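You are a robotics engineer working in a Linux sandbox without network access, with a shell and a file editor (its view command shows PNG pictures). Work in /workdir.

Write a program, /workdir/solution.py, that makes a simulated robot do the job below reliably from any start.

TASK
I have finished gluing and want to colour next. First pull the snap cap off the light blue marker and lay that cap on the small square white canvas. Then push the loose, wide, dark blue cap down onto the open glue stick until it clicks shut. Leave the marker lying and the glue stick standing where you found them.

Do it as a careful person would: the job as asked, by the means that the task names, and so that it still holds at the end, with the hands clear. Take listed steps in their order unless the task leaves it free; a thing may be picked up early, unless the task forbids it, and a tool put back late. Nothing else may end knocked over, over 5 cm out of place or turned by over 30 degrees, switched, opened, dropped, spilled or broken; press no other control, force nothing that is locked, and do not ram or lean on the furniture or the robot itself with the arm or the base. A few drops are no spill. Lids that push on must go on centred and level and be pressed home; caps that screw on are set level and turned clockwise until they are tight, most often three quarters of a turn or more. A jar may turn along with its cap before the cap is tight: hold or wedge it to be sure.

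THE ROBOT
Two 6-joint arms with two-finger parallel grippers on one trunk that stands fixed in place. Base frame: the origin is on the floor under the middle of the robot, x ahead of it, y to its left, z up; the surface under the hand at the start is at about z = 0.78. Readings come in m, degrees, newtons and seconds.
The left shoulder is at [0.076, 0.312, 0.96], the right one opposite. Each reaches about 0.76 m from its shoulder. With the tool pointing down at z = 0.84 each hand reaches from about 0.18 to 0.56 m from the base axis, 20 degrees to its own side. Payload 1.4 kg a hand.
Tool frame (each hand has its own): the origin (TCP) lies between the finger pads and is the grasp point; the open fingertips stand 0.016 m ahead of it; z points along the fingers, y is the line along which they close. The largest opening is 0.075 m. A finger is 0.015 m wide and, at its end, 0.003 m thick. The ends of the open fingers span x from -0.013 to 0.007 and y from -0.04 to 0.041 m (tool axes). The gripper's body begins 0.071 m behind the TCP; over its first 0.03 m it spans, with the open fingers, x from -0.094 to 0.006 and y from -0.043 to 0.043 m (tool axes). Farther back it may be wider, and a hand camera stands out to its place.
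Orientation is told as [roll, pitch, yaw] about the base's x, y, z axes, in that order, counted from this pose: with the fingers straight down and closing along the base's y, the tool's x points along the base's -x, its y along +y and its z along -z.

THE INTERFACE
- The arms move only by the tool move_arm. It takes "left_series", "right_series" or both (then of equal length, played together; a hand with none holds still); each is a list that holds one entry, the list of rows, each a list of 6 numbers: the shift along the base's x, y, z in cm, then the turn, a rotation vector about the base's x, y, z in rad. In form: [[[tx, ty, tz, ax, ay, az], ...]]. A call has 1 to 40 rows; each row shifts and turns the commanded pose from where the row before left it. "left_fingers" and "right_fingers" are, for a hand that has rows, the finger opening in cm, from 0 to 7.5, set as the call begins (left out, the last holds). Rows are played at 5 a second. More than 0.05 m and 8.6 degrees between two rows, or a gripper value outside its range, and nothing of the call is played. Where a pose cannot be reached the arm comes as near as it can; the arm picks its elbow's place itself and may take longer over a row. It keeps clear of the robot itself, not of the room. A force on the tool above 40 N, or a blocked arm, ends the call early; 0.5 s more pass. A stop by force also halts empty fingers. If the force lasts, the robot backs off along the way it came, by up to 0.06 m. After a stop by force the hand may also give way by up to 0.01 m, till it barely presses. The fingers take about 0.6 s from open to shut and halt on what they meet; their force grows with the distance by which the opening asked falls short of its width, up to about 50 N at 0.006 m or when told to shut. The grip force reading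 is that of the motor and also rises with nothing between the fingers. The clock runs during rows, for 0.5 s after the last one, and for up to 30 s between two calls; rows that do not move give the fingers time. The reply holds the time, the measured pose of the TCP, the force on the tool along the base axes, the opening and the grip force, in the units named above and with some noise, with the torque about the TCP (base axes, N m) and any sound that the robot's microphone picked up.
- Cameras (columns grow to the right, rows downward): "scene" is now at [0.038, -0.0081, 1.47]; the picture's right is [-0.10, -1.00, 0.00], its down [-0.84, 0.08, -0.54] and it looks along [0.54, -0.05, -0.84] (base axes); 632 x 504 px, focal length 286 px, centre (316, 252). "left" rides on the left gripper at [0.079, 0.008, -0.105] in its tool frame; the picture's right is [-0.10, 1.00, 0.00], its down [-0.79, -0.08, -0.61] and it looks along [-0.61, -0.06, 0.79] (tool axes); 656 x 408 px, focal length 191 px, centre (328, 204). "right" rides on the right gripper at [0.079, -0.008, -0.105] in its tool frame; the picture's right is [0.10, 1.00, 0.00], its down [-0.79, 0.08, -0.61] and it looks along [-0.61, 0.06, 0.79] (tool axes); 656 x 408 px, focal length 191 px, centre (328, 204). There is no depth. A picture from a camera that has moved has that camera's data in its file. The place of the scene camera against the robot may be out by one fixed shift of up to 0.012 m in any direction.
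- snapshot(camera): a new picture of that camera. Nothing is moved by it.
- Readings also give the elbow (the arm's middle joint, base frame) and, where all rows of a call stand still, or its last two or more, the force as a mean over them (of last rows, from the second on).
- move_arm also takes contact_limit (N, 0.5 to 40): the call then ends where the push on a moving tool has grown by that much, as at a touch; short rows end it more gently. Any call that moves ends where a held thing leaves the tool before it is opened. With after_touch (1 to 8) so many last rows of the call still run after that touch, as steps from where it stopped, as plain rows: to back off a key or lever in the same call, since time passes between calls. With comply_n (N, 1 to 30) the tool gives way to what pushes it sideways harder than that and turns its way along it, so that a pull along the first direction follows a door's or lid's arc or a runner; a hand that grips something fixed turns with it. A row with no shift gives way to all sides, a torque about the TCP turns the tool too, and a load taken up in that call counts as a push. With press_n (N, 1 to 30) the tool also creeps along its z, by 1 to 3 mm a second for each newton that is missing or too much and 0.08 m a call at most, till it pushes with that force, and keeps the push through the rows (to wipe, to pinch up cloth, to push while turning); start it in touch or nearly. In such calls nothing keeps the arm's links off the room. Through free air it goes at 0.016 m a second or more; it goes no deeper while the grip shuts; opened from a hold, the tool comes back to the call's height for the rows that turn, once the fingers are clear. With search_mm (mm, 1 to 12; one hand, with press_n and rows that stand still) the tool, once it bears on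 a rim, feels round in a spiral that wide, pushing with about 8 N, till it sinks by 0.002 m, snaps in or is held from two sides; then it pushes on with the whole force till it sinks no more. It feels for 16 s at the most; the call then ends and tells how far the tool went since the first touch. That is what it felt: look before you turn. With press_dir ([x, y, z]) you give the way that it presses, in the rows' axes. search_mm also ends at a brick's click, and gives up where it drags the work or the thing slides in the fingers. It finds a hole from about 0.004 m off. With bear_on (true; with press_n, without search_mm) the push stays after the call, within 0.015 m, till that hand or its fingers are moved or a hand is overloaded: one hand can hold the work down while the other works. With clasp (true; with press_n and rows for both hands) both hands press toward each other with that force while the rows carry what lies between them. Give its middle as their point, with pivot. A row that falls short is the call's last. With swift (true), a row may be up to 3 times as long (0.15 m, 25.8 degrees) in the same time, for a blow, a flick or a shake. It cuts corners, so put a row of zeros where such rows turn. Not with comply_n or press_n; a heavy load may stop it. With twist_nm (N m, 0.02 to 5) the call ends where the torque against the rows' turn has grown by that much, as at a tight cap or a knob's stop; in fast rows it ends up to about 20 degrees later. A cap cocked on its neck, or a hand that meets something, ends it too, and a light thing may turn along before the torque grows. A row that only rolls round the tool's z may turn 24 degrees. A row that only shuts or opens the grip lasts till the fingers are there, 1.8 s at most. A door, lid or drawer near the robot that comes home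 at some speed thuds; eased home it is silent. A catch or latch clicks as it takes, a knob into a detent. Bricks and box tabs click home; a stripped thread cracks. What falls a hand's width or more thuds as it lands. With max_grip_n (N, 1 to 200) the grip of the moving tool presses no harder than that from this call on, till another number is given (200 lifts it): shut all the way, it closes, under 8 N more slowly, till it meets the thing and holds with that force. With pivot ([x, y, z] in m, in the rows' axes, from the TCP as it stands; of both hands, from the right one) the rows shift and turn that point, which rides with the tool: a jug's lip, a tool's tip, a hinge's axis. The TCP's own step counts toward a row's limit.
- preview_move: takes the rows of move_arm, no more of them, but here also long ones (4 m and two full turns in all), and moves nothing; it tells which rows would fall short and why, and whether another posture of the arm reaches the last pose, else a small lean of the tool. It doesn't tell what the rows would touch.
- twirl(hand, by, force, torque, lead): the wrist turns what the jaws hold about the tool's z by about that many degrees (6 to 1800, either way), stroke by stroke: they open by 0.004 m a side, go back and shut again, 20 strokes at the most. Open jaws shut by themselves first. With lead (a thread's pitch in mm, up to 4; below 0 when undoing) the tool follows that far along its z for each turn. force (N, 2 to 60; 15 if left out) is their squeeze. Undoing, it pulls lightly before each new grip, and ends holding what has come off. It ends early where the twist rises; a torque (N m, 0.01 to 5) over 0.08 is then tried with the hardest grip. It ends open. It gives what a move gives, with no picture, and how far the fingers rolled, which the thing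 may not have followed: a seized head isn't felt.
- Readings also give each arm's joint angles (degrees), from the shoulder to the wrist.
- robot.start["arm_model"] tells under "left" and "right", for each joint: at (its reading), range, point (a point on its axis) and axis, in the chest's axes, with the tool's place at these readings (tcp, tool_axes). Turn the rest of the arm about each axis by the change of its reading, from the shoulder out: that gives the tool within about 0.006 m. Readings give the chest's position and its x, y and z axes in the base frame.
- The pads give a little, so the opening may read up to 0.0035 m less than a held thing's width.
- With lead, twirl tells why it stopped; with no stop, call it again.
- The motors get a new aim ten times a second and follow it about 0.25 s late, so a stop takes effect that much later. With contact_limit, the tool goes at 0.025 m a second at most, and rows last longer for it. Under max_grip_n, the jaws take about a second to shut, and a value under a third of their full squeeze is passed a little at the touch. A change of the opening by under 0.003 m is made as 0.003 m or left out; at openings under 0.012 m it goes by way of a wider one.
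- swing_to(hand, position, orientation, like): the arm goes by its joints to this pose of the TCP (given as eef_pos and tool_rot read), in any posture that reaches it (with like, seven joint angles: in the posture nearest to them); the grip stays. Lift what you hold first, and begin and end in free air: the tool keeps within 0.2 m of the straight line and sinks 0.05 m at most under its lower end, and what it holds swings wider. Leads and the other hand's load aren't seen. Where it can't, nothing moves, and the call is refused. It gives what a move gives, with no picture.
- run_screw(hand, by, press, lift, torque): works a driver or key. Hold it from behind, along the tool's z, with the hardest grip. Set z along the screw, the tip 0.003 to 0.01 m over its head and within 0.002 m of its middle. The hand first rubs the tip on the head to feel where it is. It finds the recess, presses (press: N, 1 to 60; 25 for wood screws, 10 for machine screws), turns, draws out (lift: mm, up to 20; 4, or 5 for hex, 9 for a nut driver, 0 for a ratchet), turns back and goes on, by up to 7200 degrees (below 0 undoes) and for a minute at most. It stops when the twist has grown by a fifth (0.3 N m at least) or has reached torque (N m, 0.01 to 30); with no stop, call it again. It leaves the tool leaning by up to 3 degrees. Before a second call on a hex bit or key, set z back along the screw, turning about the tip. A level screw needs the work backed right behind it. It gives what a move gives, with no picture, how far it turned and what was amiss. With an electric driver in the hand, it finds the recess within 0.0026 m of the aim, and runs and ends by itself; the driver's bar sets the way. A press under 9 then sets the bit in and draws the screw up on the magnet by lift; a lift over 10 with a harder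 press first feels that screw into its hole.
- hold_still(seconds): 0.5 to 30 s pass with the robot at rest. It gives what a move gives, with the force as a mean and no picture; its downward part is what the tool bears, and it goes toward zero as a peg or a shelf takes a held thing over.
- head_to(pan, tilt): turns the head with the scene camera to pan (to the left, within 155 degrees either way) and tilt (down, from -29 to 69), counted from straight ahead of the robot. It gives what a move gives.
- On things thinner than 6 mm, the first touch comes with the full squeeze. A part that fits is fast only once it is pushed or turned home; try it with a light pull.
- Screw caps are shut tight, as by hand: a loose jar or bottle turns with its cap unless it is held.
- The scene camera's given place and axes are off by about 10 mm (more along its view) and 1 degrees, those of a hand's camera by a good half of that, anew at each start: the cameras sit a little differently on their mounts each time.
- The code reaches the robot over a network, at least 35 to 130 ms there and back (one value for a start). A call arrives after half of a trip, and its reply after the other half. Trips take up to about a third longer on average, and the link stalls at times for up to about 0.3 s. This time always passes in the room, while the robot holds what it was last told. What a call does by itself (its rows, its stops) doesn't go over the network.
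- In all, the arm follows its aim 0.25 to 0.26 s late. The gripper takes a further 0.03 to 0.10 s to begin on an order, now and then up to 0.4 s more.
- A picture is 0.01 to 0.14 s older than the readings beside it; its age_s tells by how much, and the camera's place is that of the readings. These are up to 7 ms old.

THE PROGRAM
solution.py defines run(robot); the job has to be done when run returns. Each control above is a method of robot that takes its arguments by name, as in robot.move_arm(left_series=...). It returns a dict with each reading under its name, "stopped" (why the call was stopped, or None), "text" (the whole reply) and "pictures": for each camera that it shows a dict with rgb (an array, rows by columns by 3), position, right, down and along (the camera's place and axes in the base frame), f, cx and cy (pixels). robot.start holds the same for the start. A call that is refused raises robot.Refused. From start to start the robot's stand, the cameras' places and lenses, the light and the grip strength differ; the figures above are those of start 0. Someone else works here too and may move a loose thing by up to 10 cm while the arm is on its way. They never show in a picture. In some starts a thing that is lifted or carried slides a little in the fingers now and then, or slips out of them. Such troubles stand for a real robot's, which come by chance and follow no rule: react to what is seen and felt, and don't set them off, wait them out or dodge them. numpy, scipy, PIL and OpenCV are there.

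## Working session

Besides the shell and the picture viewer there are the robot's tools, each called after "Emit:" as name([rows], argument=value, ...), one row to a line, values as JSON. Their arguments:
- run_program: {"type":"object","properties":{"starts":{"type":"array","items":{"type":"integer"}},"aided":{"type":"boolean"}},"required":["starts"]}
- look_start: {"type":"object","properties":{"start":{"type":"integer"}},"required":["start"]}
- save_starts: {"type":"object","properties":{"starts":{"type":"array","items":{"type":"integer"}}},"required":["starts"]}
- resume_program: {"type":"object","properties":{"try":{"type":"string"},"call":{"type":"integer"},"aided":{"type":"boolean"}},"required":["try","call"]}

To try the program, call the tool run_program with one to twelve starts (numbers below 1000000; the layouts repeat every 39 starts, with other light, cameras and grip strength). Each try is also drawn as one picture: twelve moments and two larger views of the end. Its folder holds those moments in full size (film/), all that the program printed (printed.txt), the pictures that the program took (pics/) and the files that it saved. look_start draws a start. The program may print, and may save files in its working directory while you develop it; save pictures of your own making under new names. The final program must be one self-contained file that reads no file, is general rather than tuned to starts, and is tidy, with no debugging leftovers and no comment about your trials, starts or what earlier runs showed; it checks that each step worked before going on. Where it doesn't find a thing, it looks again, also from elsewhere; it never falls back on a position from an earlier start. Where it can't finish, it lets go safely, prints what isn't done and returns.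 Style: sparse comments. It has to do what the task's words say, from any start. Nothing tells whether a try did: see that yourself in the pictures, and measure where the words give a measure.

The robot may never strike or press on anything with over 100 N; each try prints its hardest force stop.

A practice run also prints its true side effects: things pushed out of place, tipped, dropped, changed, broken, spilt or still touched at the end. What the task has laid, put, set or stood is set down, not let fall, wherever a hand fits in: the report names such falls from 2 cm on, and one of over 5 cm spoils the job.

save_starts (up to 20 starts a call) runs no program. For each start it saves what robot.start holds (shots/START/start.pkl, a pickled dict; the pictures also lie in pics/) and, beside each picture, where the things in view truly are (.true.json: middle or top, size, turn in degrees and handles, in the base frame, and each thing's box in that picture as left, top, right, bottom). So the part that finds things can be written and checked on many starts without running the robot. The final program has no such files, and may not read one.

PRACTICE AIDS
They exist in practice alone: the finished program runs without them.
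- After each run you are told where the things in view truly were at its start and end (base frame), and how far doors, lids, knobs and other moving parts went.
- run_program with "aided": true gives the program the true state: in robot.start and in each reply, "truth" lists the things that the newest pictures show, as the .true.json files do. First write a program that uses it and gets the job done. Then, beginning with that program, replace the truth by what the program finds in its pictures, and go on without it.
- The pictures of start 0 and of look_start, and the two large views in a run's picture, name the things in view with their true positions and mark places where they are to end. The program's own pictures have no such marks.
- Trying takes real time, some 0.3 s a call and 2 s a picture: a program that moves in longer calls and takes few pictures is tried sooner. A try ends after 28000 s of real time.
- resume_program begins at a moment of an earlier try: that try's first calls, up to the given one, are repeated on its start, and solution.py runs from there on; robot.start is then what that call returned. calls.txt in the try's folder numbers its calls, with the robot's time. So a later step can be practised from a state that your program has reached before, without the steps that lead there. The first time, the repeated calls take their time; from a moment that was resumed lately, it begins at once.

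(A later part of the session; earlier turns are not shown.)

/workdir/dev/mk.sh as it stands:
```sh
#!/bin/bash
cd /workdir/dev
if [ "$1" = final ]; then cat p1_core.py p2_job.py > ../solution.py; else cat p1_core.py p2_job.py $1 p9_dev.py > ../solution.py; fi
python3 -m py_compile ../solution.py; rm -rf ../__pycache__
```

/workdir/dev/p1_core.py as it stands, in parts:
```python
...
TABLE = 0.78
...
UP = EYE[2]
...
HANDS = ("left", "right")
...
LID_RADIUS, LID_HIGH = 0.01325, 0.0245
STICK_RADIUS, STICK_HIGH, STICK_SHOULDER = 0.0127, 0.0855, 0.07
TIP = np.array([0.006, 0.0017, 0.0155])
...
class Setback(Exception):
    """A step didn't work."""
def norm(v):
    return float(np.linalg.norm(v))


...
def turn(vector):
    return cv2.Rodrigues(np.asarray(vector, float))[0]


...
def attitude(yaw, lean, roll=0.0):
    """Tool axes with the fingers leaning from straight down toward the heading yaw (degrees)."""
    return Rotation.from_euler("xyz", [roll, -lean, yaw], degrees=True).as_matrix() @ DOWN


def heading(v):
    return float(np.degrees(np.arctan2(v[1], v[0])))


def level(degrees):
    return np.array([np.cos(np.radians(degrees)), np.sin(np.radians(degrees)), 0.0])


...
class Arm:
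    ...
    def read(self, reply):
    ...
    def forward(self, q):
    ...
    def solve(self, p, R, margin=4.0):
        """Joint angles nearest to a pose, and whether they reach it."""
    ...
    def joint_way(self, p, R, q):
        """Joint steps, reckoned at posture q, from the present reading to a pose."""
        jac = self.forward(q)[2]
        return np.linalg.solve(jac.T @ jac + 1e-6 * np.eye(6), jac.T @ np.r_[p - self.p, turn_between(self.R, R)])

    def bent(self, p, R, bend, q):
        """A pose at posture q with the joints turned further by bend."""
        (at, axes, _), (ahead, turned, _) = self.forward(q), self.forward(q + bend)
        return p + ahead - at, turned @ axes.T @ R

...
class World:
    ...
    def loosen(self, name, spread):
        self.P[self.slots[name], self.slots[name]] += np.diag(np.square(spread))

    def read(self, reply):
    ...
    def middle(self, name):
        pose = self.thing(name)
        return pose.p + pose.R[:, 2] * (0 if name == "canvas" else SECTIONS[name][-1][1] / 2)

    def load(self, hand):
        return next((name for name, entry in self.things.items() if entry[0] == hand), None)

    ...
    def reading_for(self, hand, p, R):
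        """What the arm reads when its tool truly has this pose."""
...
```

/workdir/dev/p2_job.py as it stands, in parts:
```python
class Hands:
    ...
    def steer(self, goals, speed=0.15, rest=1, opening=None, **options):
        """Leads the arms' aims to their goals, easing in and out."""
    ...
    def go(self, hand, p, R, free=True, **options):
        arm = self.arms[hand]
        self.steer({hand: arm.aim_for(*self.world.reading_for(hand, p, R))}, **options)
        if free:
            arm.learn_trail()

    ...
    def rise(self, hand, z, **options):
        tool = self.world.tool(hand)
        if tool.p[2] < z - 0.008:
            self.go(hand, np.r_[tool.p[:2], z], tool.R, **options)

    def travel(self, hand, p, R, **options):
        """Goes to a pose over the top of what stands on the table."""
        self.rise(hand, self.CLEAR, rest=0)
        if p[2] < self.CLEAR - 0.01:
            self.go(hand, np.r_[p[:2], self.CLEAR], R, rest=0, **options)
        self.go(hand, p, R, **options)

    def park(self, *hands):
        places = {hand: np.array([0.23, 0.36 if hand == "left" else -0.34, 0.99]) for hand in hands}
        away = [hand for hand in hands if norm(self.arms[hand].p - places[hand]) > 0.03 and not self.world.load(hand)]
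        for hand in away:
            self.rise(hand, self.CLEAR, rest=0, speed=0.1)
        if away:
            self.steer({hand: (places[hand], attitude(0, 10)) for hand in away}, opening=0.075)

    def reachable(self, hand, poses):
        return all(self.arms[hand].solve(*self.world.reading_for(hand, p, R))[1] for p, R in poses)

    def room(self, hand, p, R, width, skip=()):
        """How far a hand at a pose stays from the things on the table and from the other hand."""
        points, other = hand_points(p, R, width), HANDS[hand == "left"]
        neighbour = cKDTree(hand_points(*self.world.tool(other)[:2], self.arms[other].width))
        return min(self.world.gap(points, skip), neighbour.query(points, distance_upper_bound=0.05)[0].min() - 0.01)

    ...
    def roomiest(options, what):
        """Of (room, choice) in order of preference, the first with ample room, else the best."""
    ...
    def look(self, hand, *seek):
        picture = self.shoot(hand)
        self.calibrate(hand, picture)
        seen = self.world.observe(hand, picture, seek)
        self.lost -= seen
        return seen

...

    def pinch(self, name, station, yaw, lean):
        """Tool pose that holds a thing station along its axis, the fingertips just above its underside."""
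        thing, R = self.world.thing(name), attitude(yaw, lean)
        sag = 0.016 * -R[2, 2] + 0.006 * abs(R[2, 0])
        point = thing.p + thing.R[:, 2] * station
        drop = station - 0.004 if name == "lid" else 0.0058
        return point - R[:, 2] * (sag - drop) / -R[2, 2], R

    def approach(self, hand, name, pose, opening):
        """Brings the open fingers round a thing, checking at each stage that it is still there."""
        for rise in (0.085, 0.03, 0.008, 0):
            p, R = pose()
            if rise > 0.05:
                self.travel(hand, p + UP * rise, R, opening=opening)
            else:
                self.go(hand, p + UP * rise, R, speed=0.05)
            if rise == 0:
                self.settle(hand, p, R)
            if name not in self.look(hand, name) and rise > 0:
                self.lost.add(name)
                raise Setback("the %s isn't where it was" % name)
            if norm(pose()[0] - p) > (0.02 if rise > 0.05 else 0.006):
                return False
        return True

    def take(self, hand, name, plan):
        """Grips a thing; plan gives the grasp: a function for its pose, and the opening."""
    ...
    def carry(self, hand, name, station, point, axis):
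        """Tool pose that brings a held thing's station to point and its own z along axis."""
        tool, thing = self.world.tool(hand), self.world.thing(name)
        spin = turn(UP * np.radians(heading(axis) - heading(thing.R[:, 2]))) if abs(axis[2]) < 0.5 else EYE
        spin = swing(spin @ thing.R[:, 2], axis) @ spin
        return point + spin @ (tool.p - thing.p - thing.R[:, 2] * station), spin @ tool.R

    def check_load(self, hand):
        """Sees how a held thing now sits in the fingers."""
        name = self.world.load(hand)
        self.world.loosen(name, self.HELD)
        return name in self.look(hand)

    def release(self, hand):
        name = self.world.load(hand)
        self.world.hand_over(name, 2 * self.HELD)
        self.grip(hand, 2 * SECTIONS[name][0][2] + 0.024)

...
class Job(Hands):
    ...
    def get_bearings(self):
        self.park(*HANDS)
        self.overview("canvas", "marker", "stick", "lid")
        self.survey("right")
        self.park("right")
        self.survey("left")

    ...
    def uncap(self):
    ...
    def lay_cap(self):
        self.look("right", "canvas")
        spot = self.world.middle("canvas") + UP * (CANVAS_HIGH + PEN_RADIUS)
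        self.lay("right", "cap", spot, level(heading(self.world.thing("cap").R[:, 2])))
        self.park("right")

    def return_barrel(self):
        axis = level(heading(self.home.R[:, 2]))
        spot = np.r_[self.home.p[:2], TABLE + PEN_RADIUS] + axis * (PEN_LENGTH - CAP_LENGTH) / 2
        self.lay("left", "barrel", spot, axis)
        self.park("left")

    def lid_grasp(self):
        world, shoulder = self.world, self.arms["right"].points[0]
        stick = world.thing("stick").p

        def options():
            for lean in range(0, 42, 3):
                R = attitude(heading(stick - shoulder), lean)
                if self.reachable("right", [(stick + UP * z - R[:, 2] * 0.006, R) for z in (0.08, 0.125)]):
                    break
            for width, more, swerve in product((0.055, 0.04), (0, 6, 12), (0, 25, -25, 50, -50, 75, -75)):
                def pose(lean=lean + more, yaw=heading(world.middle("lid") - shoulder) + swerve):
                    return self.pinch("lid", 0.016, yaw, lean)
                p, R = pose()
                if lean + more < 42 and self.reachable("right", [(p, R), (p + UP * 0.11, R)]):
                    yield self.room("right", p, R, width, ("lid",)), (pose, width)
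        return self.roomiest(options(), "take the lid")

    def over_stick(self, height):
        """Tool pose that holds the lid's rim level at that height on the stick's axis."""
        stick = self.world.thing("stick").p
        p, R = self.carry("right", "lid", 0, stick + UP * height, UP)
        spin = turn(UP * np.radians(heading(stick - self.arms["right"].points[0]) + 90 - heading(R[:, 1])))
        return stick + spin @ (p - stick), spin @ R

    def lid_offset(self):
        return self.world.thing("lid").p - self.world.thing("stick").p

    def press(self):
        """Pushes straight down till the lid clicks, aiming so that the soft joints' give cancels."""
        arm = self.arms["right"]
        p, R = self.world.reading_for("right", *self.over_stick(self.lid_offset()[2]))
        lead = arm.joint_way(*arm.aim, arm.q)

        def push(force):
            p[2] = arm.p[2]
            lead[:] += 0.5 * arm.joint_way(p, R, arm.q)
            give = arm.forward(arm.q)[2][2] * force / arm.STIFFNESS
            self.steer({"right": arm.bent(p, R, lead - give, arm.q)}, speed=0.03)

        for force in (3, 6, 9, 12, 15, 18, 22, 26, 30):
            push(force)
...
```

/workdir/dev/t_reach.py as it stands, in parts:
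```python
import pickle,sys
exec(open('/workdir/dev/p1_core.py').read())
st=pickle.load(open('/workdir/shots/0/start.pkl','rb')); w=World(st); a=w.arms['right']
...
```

```bash
cd /workdir; cp dev/p2_job.py dev/p2_job.v2.py; cp dev/p1_core.py dev/p1_core.v2.py
python3 - <<'E'
p='/workdir/dev/p2_job.py'; s=open(p).read()
a=s.index('    def pinch(self'); b=s.index('    def approach(self')
s=s[:a]+'''    def pinch(self, name, station, yaw, lean):
        """Tool pose that holds a thing station along its axis, the fingertips a little lower."""
        thing, R = self.world.thing(name), attitude(yaw, lean)
        sag = 0.016 * -R[2, 2] + 0.006 * abs(R[2, 0])
        return thing.p + thing.R[:, 2] * station - R[:, 2] * (sag - 0.0058) / -R[2, 2], R

'''+s[b:]
a=s.index('    def lid_grasp(self')
s=s[:a]+'''    def lid_grasp(self):
        world, arm = self.world, self.arms["right"]
        above = world.thing("stick").p + UP * (STICK_HIGH + 0.035)
        yaw = heading(above - arm.points[0])
        leans = [lean for lean in range(27, 43, 3) if arm.solve(above, attitude(yaw, lean), margin=6)[1]] or [42]

        def options():
            for width, lean, swerve in product((0.048, 0.04), leans[::2], (0, -25, 25, -50, 50, -75, 75)):
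                def pose(lean=lean, yaw=heading(world.middle("lid") - arm.points[0]) + swerve):
                    return self.pinch("lid", 0.015, yaw, lean)
                p, R = pose()
                if self.reachable("right", [(p, R), (p + UP * 0.085, R)]):
                    yield self.room("right", p, R, width, ("lid",)), (pose, width)
        return self.roomiest(options(), "take the lid")

    def over_stick(self, height):
        """Tool pose that holds the lid's rim level at that height on the stick's axis."""
        stick = self.world.thing("stick").p
        p, R = self.carry("right", "lid", 0, stick + UP * height, UP)
        spin = turn(UP * np.radians(heading(stick - self.arms["right"].points[0]) + 90 - heading(R[:, 1])))
        return stick + spin @ (p - stick), spin @ R

    def lid_offset(self):
        return self.world.thing("lid").p - self.world.thing("stick").p

    def side_view(self):
        """A pose from which the left hand's camera sees the stick across the right one's view."""
        stick = self.world.thing("stick").p
        ahead = heading(stick - self.arms["right"].points[0])

        def options():
            for back, swerve in product((0.115, 0.14, 0.17), (-100, -85, -115, -70, -55)):
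                p, R = stick + UP * 0.115 - level(ahead + swerve) * back, attitude(ahead + swerve, 35)
                if self.reachable("left", [(p, R)]):
                    yield self.room("left", p, R, 0.075), (p, R)
        return self.roomiest(options(), "watch the stick")

    def watch(self):
        """Sees with both hands how far the lid is off the stick's axis, and how high."""
        self.world.loosen("lid", self.HELD / 3)
        self.world.loosen("stick", [0.0003, 0.0003, 0, 0, 0, 0])
        seen = [self.look(hand, "stick") for hand in HANDS[::-1]]
        for name in ("stick", "lid"):
            if not any(name in names for names in seen):
                raise Setback("lost sight of the " + name)
        return norm(self.lid_offset()[:2]), self.lid_offset()[2]

    def insert(self):
        """Lowers the lid over glue and neck; where it catches, lifts it a little and centres it anew."""
        for attempt in range(24):
            off, height = self.watch()
            leeway = 0.0001 * attempt
            if off > 0.012:
                raise Setback("the stick has moved")
            if height < STICK_SHOULDER + 0.005 and off < 0.003:
                return
            if off > 0.0025 or height > STICK_HIGH + 0.001 and off > 0.0015 + leeway:
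                heights = [STICK_HIGH + 0.005]
            elif height > STICK_HIGH + 0.001:
                heights = [STICK_HIGH + 0.001, STICK_NECK + 0.004]
            elif height > STICK_NECK + 0.0015 and off < 0.001 + leeway:
                heights = [STICK_NECK + 0.001, STICK_NECK - 0.003, STICK_SHOULDER + 0.001]
            elif attempt > 12 and off < 0.0015:
                return
            else:
                heights = [STICK_NECK + 0.005]
            for goal in heights:
                self.go("right", *self.over_stick(goal), speed=0.02, free=goal > STICK_NECK + 0.002)
        raise Setback("the lid doesn't go over the stick")

    def press(self):
        """Pushes straight down till the lid clicks, aiming so that the soft joints' give cancels."""
        arm = self.arms["right"]
        p, R = self.world.reading_for("right", *self.over_stick(self.lid_offset()[2]))
        lead = arm.joint_way(*arm.aim, arm.q)

        def push(force):
            p[2] = arm.p[2]
            lead[:] += 0.5 * arm.joint_way(p, R, arm.q)
            give = arm.forward(arm.q)[2][2] * force / arm.STIFFNESS
            self.steer({"right": arm.bent(p, R, lead - give, arm.q)}, speed=0.03)

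        for force in (3, 6, 9, 12, 15, 18, 22, 26, 30):
            push(force)
            if self.clicked():
                break
        for share in (0.6, 0.3, 0):
            push(force * share)

    def clicked(self):
        return "snap" in self.heard or "click" in self.heard

    def close_stick(self):
        world = self.world
        if not world.load("right"):
            self.take("right", "lid", self.lid_grasp)
        self.rise("right", TABLE + 0.04, speed=0.05)
        self.check_load("right")
        self.rise("right", TABLE + STICK_HIGH + 0.04, speed=0.08)
        for _ in range(4):
            self.go("right", *self.over_stick(STICK_HIGH + 0.018), speed=0.08)
            world.loosen("lid", self.HELD)
            if "stick" not in self.look("right", "stick"):
                self.lost.add("stick")
                raise Setback("the stick isn't where it was")
            if norm(self.lid_offset()[:2]) < 0.012:
                break
        self.travel("left", *self.side_view())
        self.heard = ""
        self.insert()
        self.press()
        self.release("right")
        tool = world.tool("right")
        self.go("right", tool.p - tool.R[:, 2] * 0.05, tool.R, speed=0.05)
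        self.look("left")
        self.look("right")
        self.park("left")
        self.park("right")

    def work(self):
        self.get_bearings()
        self.uncap()
        self.lay_cap()
        self.return_barrel()
        self.close_stick()


def run(robot):
    Job(robot).work()
'''
open(p,'w').write(s)
p='/workdir/dev/p1_core.py'; s=open(p).read()
s=s.replace("STICK_RADIUS, STICK_HIGH, STICK_SHOULDER = 0.0127, 0.0855, 0.07","STICK_RADIUS, STICK_HIGH, STICK_NECK, STICK_SHOULDER = 0.0127, 0.0855, 0.0785, 0.07")
open(p,'w').write(s)
E
bash dev/mk.sh; cat > dev/sum.py <<'E'
import sys,glob,re
for d in sorted(glob.glob('/workdir/runs/'+sys.argv[1]+'*'), key=lambda d:int(re.findall(r'\d+',d)[-1]) if d[-1].isdigit() else 0):
    L=open(d+'/log.txt').read().split('\n')
    ins=[l for l in L if ' look l ' in l and ' rel ' in l]
    rel=[re.findall(r'rel \[(.*)\]',l)[0].split() for l in ins]
    push=[l for l in L if 'push<' in l]; k=[i for i,l in enumerate(push) if 'snap' in l]
    t=[re.findall(r' t(\d+) ',l) for l in L]; t=[x[0] for x in t if x]
    print(d.split('/')[-1],'t',t[-1],'snap@',k, 'ins',' '.join('%.1f/%.0f'%((float(r[0])**2+float(r[1])**2)**.5,float(r[2])) for r in rel))
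    for l in L:
        if 'SETBACK' in l or 'Error' in l or 'REFUSED' in l or ('heard' in l and 'pop' not in l and 'snap' not in l): print('    ',l[:200])
E
```

```text
(no output)
```

Emit:
run_program(starts=[1,8,9,10,11,12,13,14,15,16,17,18], aided=true)

```text
start 1: the program ran to its end; ended at 158 s after 101 calls; force stops 0; side effects: glue stick/cap is still touched; picture: runs/010_start1/film.png
truly, at the start (base frame, m): marker middle [0.566, 0.2, 0.787], turned -90.0 degrees; glue stick middle [0.56, -0.07, 0.823], turned -90.0 degrees; small canvas middle [0.44, 0.07, 0.788], turned -90.0 degrees; glue stick cap middle [0.57, -0.15, 0.793], turned -90.0 degrees
truly, at the end (base frame, m): marker middle [0.568, 0.195, 0.787], turned -91.0 degrees; glue stick middle [0.564, -0.068, 0.824], turned -90.0 degrees; glue stick cap middle [0.567, -0.068, 0.872], turned -78.0 degrees; marker cap middle [0.443, 0.071, 0.803], turned 180.0 degrees; ink bottle cap middle [0.668, -0.029, 0.829], turned -140.0 degrees; small canvas middle [0.44, 0.07, 0.788], turned -90.0 degrees; ink bottle middle [0.668, -0.029, 0.806], turned -140.0 degrees; marker middle [0.763, -0.021, 0.787], turned -73.0 degrees; marker cap middle [0.82, -0.003, 0.787], turned -73.0 degrees; cream card panel middle [0.821, 0.09, 0.781], its own corners [[0.724, 0.102, 0.781], [0.775, 0.003, 0.781], [0.919, 0.077, 0.781], [0.868, 0.176, 0.781]], 100% lying open; dictionary page middle [0.807, 0.152, 0.781], its own corners [[0.697, 0.215, 0.781], [0.718, 0.061, 0.783], [0.917, 0.09, 0.783], [0.897, 0.242, 0.781]], 100% lying open; white journal card middle [0.781, 0.259, 0.781], its own corners [[0.682, 0.333, 0.781], [0.676, 0.194, 0.781], [0.879, 0.185, 0.781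], [0.885, 0.324, 0.781]], 100% lying open; bear picture card middle [0.905, -0.135, 0.781], its own corners [[0.864, -0.096, 0.782], [0.857, -0.165, 0.781], [0.946, -0.175, 0.781], [0.953, -0.105, 0.782]], 100% lying open
truly, parts that move: press platen slides from 0 (shut) to 41 (open) mm: 0 at the start, 0 to 0 on the way, 0 at the end; screw handle turns from 0 (shut) to 360 (open) degrees: 0 at the start, 0 to 0 on the way, 0 at the end
sert
    off, height = self.watch()
                  ~~~~~~~~~~^^
  File "solution.py", line 1010, in watch
    raise Setback("lost sight of the " + name)
<run_path>.Setback: lost sight of the stick

start 8: the program ran to its end; ended at 204 s after 130 calls; force stops 0; side effects: none; picture: runs/010_start8/film.png
truly, at the start (base frame, m): marker middle [0.466, 0.25, 0.787], turned -90.0 degrees; glue stick middle [0.46, -0.02, 0.823], turned -90.0 degrees; glue stick cap middle [0.47, -0.1, 0.793], turned -90.0 degrees; small canvas middle [0.34, 0.12, 0.788], turned -90.0 degrees; ink bottle cap middle [0.568, 0.022, 0.829], turned -140.0 degrees; ink bottle middle [0.568, 0.022, 0.806], turned -140.0 degrees; marker cap middle [0.526, 0.25, 0.787], turned -90.0 degrees; burnisher middle [0.618, 0.555, 0.783], turned -3.0 degrees
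truly, at the end (base frame, m): marker middle [0.468, 0.245, 0.787], turned -92.0 degrees; glue stick middle [0.462, -0.018, 0.823], turned -90.0 degrees; marker cap middle [0.341, 0.123, 0.803], turned 179.0 degrees; small canvas middle [0.342, 0.121, 0.788], turned -90.0 degrees; glue stick cap middle [0.462, -0.018, 0.863], turned -82.0 degrees
truly, parts that move: press platen slides from 0 (shut) to 41 (open) mm: 0 at the start, 0 to 0 on the way, 0 at the end; screw handle turns from 0 (shut) to 360 (open) degrees: 0 at the start, 0 to 0 on the way, 0 at the end

start 9: the program ran to its end; ended at 191 s after 115 calls; force stops 0; side effects: none; picture: runs/010_start9/film.png
truly, at the start (base frame, m): marker middle [0.566, 0.2, 0.787], turned -90.0 degrees; glue stick middle [0.56, -0.07, 0.823], turned -90.0 degrees; small canvas middle [0.44, 0.07, 0.788], turned -90.0 degrees; glue stick cap middle [0.57, -0.15, 0.793], turned -90.0 degrees; ink bottle cap middle [0.668, -0.029, 0.829], turned -140.0 degrees
truly, at the end (base frame, m): marker middle [0.568, 0.195, 0.787], turned -90.0 degrees; glue stick middle [0.562, -0.069, 0.823], turned -90.0 degrees; marker cap middle [0.44, 0.071, 0.803], turned 179.0 degrees; small canvas middle [0.44, 0.07, 0.788], turned -90.0 degrees; glue stick cap middle [0.562, -0.069, 0.863], turned -82.0 degrees
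truly, parts that move: press platen slides from 0 (shut) to 41 (open) mm: 0 at the start, 0 to 0 on the way, 0 at the end; screw handle turns from 0 (shut) to 360 (open) degrees: 0 at the start, 0 to 0 on the way, 0 at the end

start 10: the program ran to its end; ended at 195 s after 117 calls; force stops 0; side effects: none; picture: runs/010_start10/film.png
truly, at the start (base frame, m): marker middle [0.466, 0.2, 0.787], turned -90.0 degrees; glue stick middle [0.46, -0.07, 0.823], turned -90.0 degrees; small canvas middle [0.34, 0.07, 0.788], turned -90.0 degrees; glue stick cap middle [0.47, -0.15, 0.793], turned -90.0 degrees; ink bottle cap middle [0.568, -0.029, 0.829], turned -140.0 degrees; ink bottle middle [0.568, -0.029, 0.806], turned -140.0 degrees; burnisher middle [0.618, 0.505, 0.783], turned -3.0 degrees; marker cap middle [0.526, 0.2, 0.787], turned -90.0 degrees
truly, at the end (base frame, m): marker middle [0.468, 0.198, 0.787], turned -91.0 degrees; glue stick middle [0.461, -0.07, 0.823], turned -90.0 degrees; marker cap middle [0.341, 0.071, 0.803], turned 179.0 degrees; small canvas middle [0.34, 0.07, 0.788], turned -90.0 degrees; glue stick cap middle [0.461, -0.07, 0.863], turned -81.0 degrees
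truly, parts that move: press platen slides from 0 (shut) to 41 (open) mm: 0 at the start, 0 to 0 on the way, 0 at the end; screw handle turns from 0 (shut) to 360 (open) degrees: 0 at the start, 0 to 0 on the way, 0 at the end

start 11: the program ran to its end; ended at 179 s after 105 calls; force stops 0; side effects: none; picture: runs/010_start11/film.png
truly, at the start (base frame, m): marker middle [0.516, 0.2, 0.787], turned -90.0 degrees; glue stick middle [0.51, -0.07, 0.823], turned -90.0 degrees; small canvas middle [0.39, 0.07, 0.788], turned -90.0 degrees; glue stick cap middle [0.52, -0.15, 0.793], turned -90.0 degrees; ink bottle cap middle [0.618, -0.029, 0.829], turned -140.0 degrees; ink bottle middle [0.618, -0.029, 0.806], turned -140.0 degrees
truly, at the end (base frame, m): marker middle [0.518, 0.196, 0.787], turned -91.0 degrees; glue stick middle [0.512, -0.069, 0.823], turned -90.0 degrees; marker cap middle [0.393, 0.073, 0.803], turned 179.0 degrees; small canvas middle [0.393, 0.071, 0.788], turned -90.0 degrees; glue stick cap middle [0.512, -0.069, 0.863], turned -81.0 degrees
truly, parts that move: press platen slides from 0 (shut) to 41 (open) mm: 0 at the start, 0 to 0 on the way, 0 at the end; screw handle turns from 0 (shut) to 360 (open) degrees: 0 at the start, 0 to 0 on the way, 0 at the end

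start 12: the program ran to its end; ended at 188 s after 116 calls; force stops 0; side effects: none; picture: runs/010_start12/film.png
truly, at the start (base frame, m): marker middle [0.466, 0.25, 0.787], turned -90.0 degrees; glue stick middle [0.46, -0.02, 0.823], turned -90.0 degrees; glue stick cap middle [0.47, -0.1, 0.793], turned -90.0 degrees; small canvas middle [0.34, 0.12, 0.788], turned -90.0 degrees; ink bottle cap middle [0.568, 0.021, 0.829], turned -140.0 degrees; ink bottle middle [0.568, 0.021, 0.806], turned -140.0 degrees; marker cap middle [0.526, 0.25, 0.787], turned -90.0 degrees; burnisher middle [0.618, 0.555, 0.783], turned -3.0 degrees
truly, at the end (base frame, m): marker middle [0.468, 0.245, 0.787], turned -91.0 degrees; glue stick middle [0.461, -0.019, 0.823], turned -90.0 degrees; marker cap middle [0.341, 0.12, 0.803], turned 180.0 degrees; small canvas middle [0.341, 0.121, 0.788], turned -90.0 degrees; glue stick cap middle [0.461, -0.019, 0.863], turned -82.0 degrees
truly, parts that move: press platen slides from 0 (shut) to 41 (open) mm: 0 at the start, 0 to 0 on the way, 0 at the end; screw handle turns from 0 (shut) to 360 (open) degrees: 0 at the start, 0 to 0 on the way, 0 at the end

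start 13: the program ran to its end; ended at 183 s after 113 calls; force stops 0; side effects: none; picture: runs/010_start13/film.png
truly, at the start (base frame, m): marker middle [0.566, 0.2, 0.787], turned -90.0 degrees; glue stick middle [0.56, -0.07, 0.823], turned -90.0 degrees; glue stick cap middle [0.57, -0.15, 0.793], turned -90.0 degrees; small canvas middle [0.44, 0.07, 0.788], turned -90.0 degrees; ink bottle cap middle [0.668, -0.029, 0.829], turned -140.0 degrees
truly, at the end (base frame, m): marker middle [0.568, 0.197, 0.787], turned -90.0 degrees; glue stick middle [0.568, -0.064, 0.823], turned -90.0 degrees; marker cap middle [0.438, 0.07, 0.803], turned 179.0 degrees; small canvas middle [0.44, 0.07, 0.788], turned -90.0 degrees
truly, parts that move: press platen slides from 0 (shut) to 41 (open) mm: 0 at the start, 0 to 0 on the way, 0 at the end; screw handle turns from 0 (shut) to 360 (open) degrees: 0 at the start, 0 to 0 on the way, 0 at the end

start 14: the program ran to its end; ended at 174 s after 105 calls; force stops 0; side effects: none; picture: runs/010_start14/film.png
truly, at the start (base frame, m): marker middle [0.466, 0.2, 0.787], turned -90.0 degrees; glue stick middle [0.46, -0.07, 0.823], turned -90.0 degrees; glue stick cap middle [0.47, -0.15, 0.793], turned -90.0 degrees; small canvas middle [0.34, 0.07, 0.788], turned -90.0 degrees; ink bottle cap middle [0.568, -0.029, 0.829], turned -140.0 degrees; ink bottle middle [0.568, -0.029, 0.806], turned -140.0 degrees; burnisher middle [0.618, 0.505, 0.783], turned -3.0 degrees; marker cap middle [0.526, 0.2, 0.787], turned -90.0 degrees; marker middle [0.663, -0.021, 0.787], turned -73.0 degrees
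truly, at the end (base frame, m): marker middle [0.468, 0.197, 0.787], turned -90.0 degrees; glue stick middle [0.461, -0.07, 0.823], turned -90.0 degrees; marker cap middle [0.348, 0.072, 0.803], turned 177.0 degrees; small canvas middle [0.348, 0.07, 0.788], turned -90.0 degrees; glue stick cap middle [0.461, -0.07, 0.863], turned -80.0 degrees
truly, parts that move: press platen slides from 0 (shut) to 41 (open) mm: 0 at the start, 0 to 0 on the way, 0 at the end; screw handle turns from 0 (shut) to 360 (open) degrees: 0 at the start, 0 to 0 on the way, 0 at the end

start 15: the program ran to its end; ended at 154 s after 97 calls; force stops 0; side effects: glue stick/cap is still touched; picture: runs/010_start15/film.png
truly, at the start (base frame, m): marker middle [0.516, 0.2, 0.787], turned -90.0 degrees; glue stick middle [0.51, -0.07, 0.823], turned -90.0 degrees; glue stick cap middle [0.52, -0.15, 0.793], turned -90.0 degrees; small canvas middle [0.39, 0.07, 0.788], turned -90.0 degrees; ink bottle cap middle [0.618, -0.029, 0.829], turned -140.0 degrees; ink bottle middle [0.618, -0.029, 0.806], turned -140.0 degrees
truly, at the end (base frame, m): marker middle [0.528, 0.193, 0.788], turned -93.0 degrees; glue stick middle [0.513, -0.068, 0.824], turned -90.0 degrees; glue stick cap middle [0.515, -0.067, 0.873], turned -81.0 degrees; marker cap middle [0.397, 0.073, 0.803], turned 177.0 degrees; ink bottle cap middle [0.618, -0.029, 0.829], turned -140.0 degrees; small canvas middle [0.398, 0.071, 0.788], turned -90.0 degrees; ink bottle middle [0.618, -0.029, 0.806], turned -140.0 degrees; marker middle [0.713, -0.021, 0.787], turned -73.0 degrees; marker cap middle [0.77, -0.003, 0.787], turned -73.0 degrees; cream card panel middle [0.771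, 0.09, 0.781], its own corners [[0.674, 0.102, 0.781], [0.725, 0.003, 0.781], [0.869, 0.078, 0.781], [0.818, 0.176, 0.781]], 100% lying open; dictionary page middle [0.757, 0.152, 0.781], its own corners [[0.647, 0.215, 0.781], [0.668, 0.061, 0.783], [0.867, 0.09, 0.783], [0.847, 0.242, 0.781]], 100% lying open; white journal card middle [0.731, 0.259, 0.781], its own corners [[0.632, 0.333, 0.781], [0.626, 0.194, 0.781], [0.829, 0.185, 0.781], [0.835, 0.324, 0.781]], 100% lying open; bear picture card middle [0.855, -0.135, 0.781], its own corners [[0.814, -0.096, 0.782], [0.807, -0.165, 0.781], [0.896, -0.175, 0.781], [0.903, -0.105, 0.782]], 100% lying open
truly, parts that move: press platen slides from 0 (shut) to 41 (open) mm: 0 at the start, 0 to 0 on the way, 0 at the end; screw handle turns from 0 (shut) to 360 (open) degrees: 0 at the start, 0 to 0 on the way, 0 at the end
sert
    off, height = self.watch()
                  ~~~~~~~~~~^^
  File "solution.py", line 1010, in watch
    raise Setback("lost sight of the " + name)
<run_path>.Setback: lost sight of the stick

start 16: the program ran to its end; ended at 180 s after 103 calls; force stops 0; side effects: none; picture: runs/010_start16/film.png
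truly, at the start (base frame, m): marker middle [0.466, 0.25, 0.787], turned -90.0 degrees; glue stick middle [0.46, -0.02, 0.823], turned -90.0 degrees; small canvas middle [0.34, 0.12, 0.788], turned -90.0 degrees; glue stick cap middle [0.47, -0.1, 0.793], turned -90.0 degrees; marker cap middle [0.526, 0.25, 0.787], turned -90.0 degrees; ink bottle cap middle [0.568, 0.021, 0.829], turned -140.0 degrees; ink bottle middle [0.568, 0.021, 0.806], turned -140.0 degrees; marker middle [0.663, 0.029, 0.787], turned -73.0 degrees
truly, at the end (base frame, m): marker middle [0.468, 0.245, 0.787], turned -91.0 degrees; glue stick middle [0.461, -0.02, 0.823], turned -90.0 degrees; marker cap middle [0.339, 0.121, 0.803], turned 179.0 degrees; small canvas middle [0.34, 0.12, 0.788], turned -90.0 degrees; glue stick cap middle [0.461, -0.02, 0.863], turned -81.0 degrees
truly, parts that move: press platen slides from 0 (shut) to 41 (open) mm: 0 at the start, 0 to 0 on the way, 0 at the end; screw handle turns from 0 (shut) to 360 (open) degrees: 0 at the start, 0 to 0 on the way, 0 at the end

start 17: the program ran to its end; ended at 191 s after 112 calls; force stops 0; side effects: none; picture: runs/010_start17/film.png
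truly, at the start (base frame, m): marker middle [0.566, 0.2, 0.787], turned -90.0 degrees; glue stick middle [0.56, -0.07, 0.823], turned -90.0 degrees; small canvas middle [0.44, 0.07, 0.788], turned -90.0 degrees; glue stick cap middle [0.57, -0.15, 0.793], turned -90.0 degrees; ink bottle cap middle [0.668, -0.029, 0.829], turned -140.0 degrees; ink bottle middle [0.668, -0.029, 0.806], turned -140.0 degrees
truly, at the end (base frame, m): marker middle [0.568, 0.197, 0.787], turned -91.0 degrees; glue stick middle [0.559, -0.068, 0.823], turned -90.0 degrees; marker cap middle [0.444, 0.072, 0.803], turned 180.0 degrees; small canvas middle [0.442, 0.071, 0.788], turned -90.0 degrees; glue stick cap middle [0.559, -0.068, 0.863], turned -78.0 degrees
truly, parts that move: press platen slides from 0 (shut) to 41 (open) mm: 0 at the start, 0 to 0 on the way, 0 at the end; screw handle turns from 0 (shut) to 360 (open) degrees: 0 at the start, 0 to 0 on the way, 0 at the end

start 18: the program ran to its end; ended at 179 s after 116 calls; force stops 0; side effects: none; picture: runs/010_start18/film.png
truly, at the start (base frame, m): marker middle [0.466, 0.2, 0.787], turned -90.0 degrees; glue stick middle [0.46, -0.07, 0.823], turned -90.0 degrees; glue stick cap middle [0.47, -0.15, 0.793], turned -90.0 degrees; small canvas middle [0.34, 0.07, 0.788], turned -90.0 degrees; ink bottle cap middle [0.568, -0.029, 0.829], turned -140.0 degrees; ink bottle middle [0.568, -0.029, 0.806], turned -140.0 degrees; burnisher middle [0.618, 0.505, 0.783], turned -3.0 degrees; marker cap middle [0.526, 0.2, 0.787], turned -90.0 degrees; marker middle [0.663, -0.021, 0.787], turned -73.0 degrees
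truly, at the end (base frame, m): marker middle [0.468, 0.195, 0.787], turned -91.0 degrees; glue stick middle [0.461, -0.069, 0.823], turned -90.0 degrees; marker cap middle [0.342, 0.071, 0.803], turned 180.0 degrees; small canvas middle [0.341, 0.072, 0.788], turned -90.0 degrees; glue stick cap middle [0.461, -0.069, 0.863], turned -75.0 degrees
truly, parts that move: press platen slides from 0 (shut) to 41 (open) mm: 0 at the start, 0 to 0 on the way, 0 at the end; screw handle turns from 0 (shut) to 360 (open) degrees: 0 at the start, 0 to 0 on the way, 0 at the end
```

```bash
cd /workdir; python3 dev/sum.py 010; tail -52 runs/010_start13/log.txt | cut -c1-190
```

```text
010_start1 t 157 snap@ [] ins 0.5/102 1.9/81 2.2/81 2.1/83 0.4/83 7.9/79
        !! SETBACK lost sight of the stick
010_start8 t 204 snap@ [2] ins 1.9/106 2.0/90 1.0/91 0.6/83 4.9/78 0.7/91 0.8/85 3.7/78 0.6/89 0.3/80 0.6/73 2.4/70
010_start9 t 191 snap@ [2] ins 3.5/104 0.7/92 1.5/83 0.9/84 0.4/72 4.8/69
010_start10 t 195 snap@ [2] ins 1.1/106 1.7/83 0.5/83 3.9/78 1.3/87 0.4/82 0.5/72 1.9/70
010_start11 t 179 snap@ [2] ins 1.2/102 1.2/85 0.9/83 1.2/72 2.0/70
010_start12 t 188 snap@ [2] ins 0.5/105 1.6/81 0.9/82 5.8/79 1.8/89 0.1/83 0.7/71 1.2/70
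010_start13 t 182 snap@ [3] ins 2.6/104 1.4/89 1.6/82 1.5/84 1.1/84 0.8/73 10.0/70
010_start14 t 174 snap@ [2] ins 1.5/104 0.1/91 1.0/84 0.6/71 0.8/70
010_start15 t 153 snap@ [] ins 3.6/105 1.2/91 1.8/85 0.7/81 7.0/79
        !! SETBACK lost sight of the stick
010_start16 t 180 snap@ [2] ins 1.1/105 1.0/82 1.1/71 1.5/70
010_start17 t 191 snap@ [2] ins 2.0/101 2.2/91 2.3/92 1.8/91 1.2/90 0.5/82 1.2/72 0.7/70
010_start18 t 179 snap@ [2] ins 1.7/104 1.3/92 0.5/83 4.9/79 1.7/90 1.1/85 0.6/72 3.3/70
73 t127 rise<close_stick r tcp [ 556.1 -152.8  820.2] lag [-4  0 -9] Fz-2 w25.7  miss [ 0.5 -0.4  0.2] 0.2
74 look r canvas,lid,stick dtool [-0.4  0.5 -0.3] 0.1 lid@r[ 559.5 -150.8  806.7]
      truth glue stick cap[0.57, -0.15, 0.807]t0y-90.0
75 t130 rise<close_stick r tcp [ 555.9 -152.6  904.0] lag [ -2  -2 -11] Fz-3 w25.7  miss [ 0.1 -0.3 -1.5] 0.2
76 t132 close_stick r tcp [548.9 -76.3 911.3] lag [ 1 -4  5] Fz-2 w25.7  miss [ 1.3 -3.1  2.0] 0.7
77 look r barrel,canvas,cap,lid,stick dtool [-1.6  0.3  0.2] 0.2 stick[549.7 -71.3 822.9] lid@r[550.1 -74.6 897.0] rel [  0.3  -3.2 104.6]
      truth glue stick cap[0.561, -0.073, 0.898]t1y-79.0
78 t137 travel<close_stick l tcp [521.1  42.7 913.7] lag [1 1 2] Fz-2 w74.9  miss [ 1.2  2.9 -1.3] 0.6
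79 t139 travel<close_stick l tcp [520.4  37.9 894.5] lag [ 1 -1  5] Fz2 w74.9  miss [ 0.6 -1.9 -0.6] 0.4
80 look r barrel,canvas,cap,lid,stick dtool [-0.2 -0.1  0.0] 0.0 stick[549.5 -71.5 822.9] lid@r[550.0 -74.4 897.0] rel [  0.4  -2.7 104.7]
      truth glue stick cap[0.561, -0.072, 0.898]t1y-79.0
81 look l canvas,cap,lid,stick dtool [ 0.1  1.2 -1.2] 0.3 stick[549.4 -71.5 822.9] lid@r[550.7 -74.0 896.5] rel [  1.3  -2.3 104.2]
82 t141 insert<close_stick r tcp [545.4 -74.0 896.4] lag [ 1 -3  8] Fz0 w25.7  miss [-0.6 -1.1 -1.4] 0.3
83 look r barrel,canvas,cap,lid,stick dtool [ 0.2 -0.2 -0.1] 0.1 stick[549.3 -71.6 822.9] lid@r[549.0 -72.8 881.3] rel [-0.4 -1.3 88.9]
      truth glue stick cap[0.559, -0.071, 0.882]t1y-79.0
84 look l canvas,cap,lid,stick dtool [ 0.0 -0.0 -0.0] 0.0 stick[549.3 -71.6 822.9] lid@r[548.9 -72.8 881.2] rel [-0.5 -1.3 88.9]
85 t143 insert<close_stick r tcp [545.9 -73.2 893.2] lag [-1 -1 -7] Fz2 w25.7  miss [ 0.1  0.0 -0.5] 0.2
86 t145 insert<close_stick r tcp [544.4 -72.9 889.5] lag [-2 -1 -6] Fz1 w25.7  miss [-1.3  0.3 -0.3] 0.2
87 look r canvas,cap,lid,stick dtool [-0.4 -0.4 -0.3] 0.0 stick[549.2 -71.6 822.9] lid@r[547.7 -71.7 874.1] rel [-1.6 -0.1 81.7]
      truth glue stick cap[0.558, -0.07, 0.875]t1y-79.0
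88 look l canvas,cap,lid,stick dtool [ 0.1 -0.0 -0.1] 0.0 stick[549.3 -71.5 822.9] lid@r[547.7 -71.6 874.2] rel [-1.6 -0.1 81.8]
89 t147 insert<close_stick r tcp [544.6 -73.8 891.5] lag [-2 -1  4] Fz-1 w25.7  miss [-1.1 -0.6  0.5] 0.2
90 look r barrel,canvas,cap,lid,stick dtool [-0.2  0.1  0.2] 0.1 stick[549.4 -71.6 822.9] lid@r[548.1 -71.9 876.5] rel [-1.3 -0.4 84.1]
      truth glue stick cap[0.559, -0.07, 0.878]t1y-79.0
91 look l canvas,cap,lid,stick dtool [-0.0 -0.0  0.0] 0.0 stick[549.4 -71.6 822.9] lid@r[548.0 -72.0 876.6] rel [-1.4 -0.4 84.2]
92 t148 insert<close_stick r tcp [546.2 -72.6 891.0] lag [-2  0  4] Fz-0 w25.7  miss [0.5 0.8 0.1] 0.1
93 look r canvas,lid,stick dtool [ 0.3 -0.1  0.4] 0.1 stick[549.2 -71.6 822.9] lid@r[550.5 -70.7 876.2] rel [ 1.1  0.7 83.8]
      truth glue stick cap[0.561, -0.069, 0.878]t1y-79.0
94 look l canvas,cap,lid,stick dtool [-0.0 -0.0 -0.1] 0.0 stick[549.3 -71.6 822.9] lid@r[550.3 -70.9 876.4] rel [ 0.9  0.6 84.1]
95 t150 insert<close_stick r tcp [546.1 -73.7 886.0] lag [-1 -1 -8] Fz-2 w25.7  miss [ 0.6 -0.2 -0.9] 0.2
96 t151 insert<close_stick r tcp [547.1 -73.9 885.6] lag [ 0 -1 -4] Fz1 w25.7  miss [ 1.7 -0.4  2.7] 0.5
97 t153 insert<close_stick r tcp [546.2 -74.1 881.3] lag [ 0 -4 -4] Fz0 w25.7  miss [ 0.7 -0.6  2.8] 0.3
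98 look r canvas,cap,lid,stick dtool [-1.0 -0.0 -1.0] 0.1 stick[549.5 -71.6 822.9] lid@r[549.2 -72.3 865.0] rel [-0.3 -0.8 72.6]
      truth glue stick cap[0.56, -0.071, 0.866]t2y-79.0
99 look l canvas,cap,lid,stick dtool [ 0.0 -0.0 -0.1] 0.0 stick[549.5 -71.6 822.9] lid@r[549.2 -72.3 865.1] rel [-0.2 -0.8 72.7]
      truth glue stick cap[0.56, -0.07, 0.866]t2y-79.0
100 t155 push<press<close_stick r tcp [541.0 -74.8 878.1] lag [ 5 -1 10] Fz1 w25.7 
101 t157 push<press<close_stick r tcp [541.8 -74.0 876.7] lag [13  3 26] Fz4 w25.7 
102 t159 push<press<close_stick r tcp [543.4 -73.8 875.3] lag [24  8 41] Fz8 w25.7 
103 t160 push<press<close_stick r tcp [543.4 -73.7 873.4] lag [34 13 55] Fz11 w25.7  heard: snap
104 t163 push<press<close_stick r tcp [543.9 -72.9 874.0] lag [16  4 35] Fz8 w25.7 
105 t165 push<press<close_stick r tcp [545.8 -73.1 875.8] lag [ 5 -1 17] Fz4 w25.7 
106 t167 push<press<close_stick r tcp [551.1 -69.4 877.6] lag [-1 -3 -2] Fz-2 w25.7 
107 t168 grip<release<close_stick r tcp [552.3 -68.7 878.3] lag [ 0 -2 -2] Fz1 w50.6 
108 t171 close_stick r tcp [529.9 -78.6 919.8] lag [ 2  0 -7] Fz-0 w50.6  miss [ 0.8  1.1 -1.4] 0.1
109 look l canvas,cap,lid dtool [-1.2  0.2 -0.0] 0.0 rel [ 9.5  3.0 69.6]
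      truth glue stick[0.568, -0.064, 0.823]t0y-90.0 glue stick cap[0.568, -0.064, 0.863]t0y-79.0
110 look r barrel,canvas,cap,lid dtool [-0.1 -1.4  0.2] 0.1 rel [ 8.4  6.5 70.6]
111 t172 rise<park<close_stick l tcp [519.1  36.4 912.5] lag [ 0 -1 -1] Fz-2 w74.9  miss [ 0.4 -1.1 -2.5] 0.1
112 t178 park<close_stick l tcp [224.0 354.8 990.0] lag [ 3 -1  0] Fz2 w74.9 
113 t182 park<close_stick r tcp [ 219.2 -341.6  986.4] lag [3 0 0] Fz2 w74.6 
cpu 14
```

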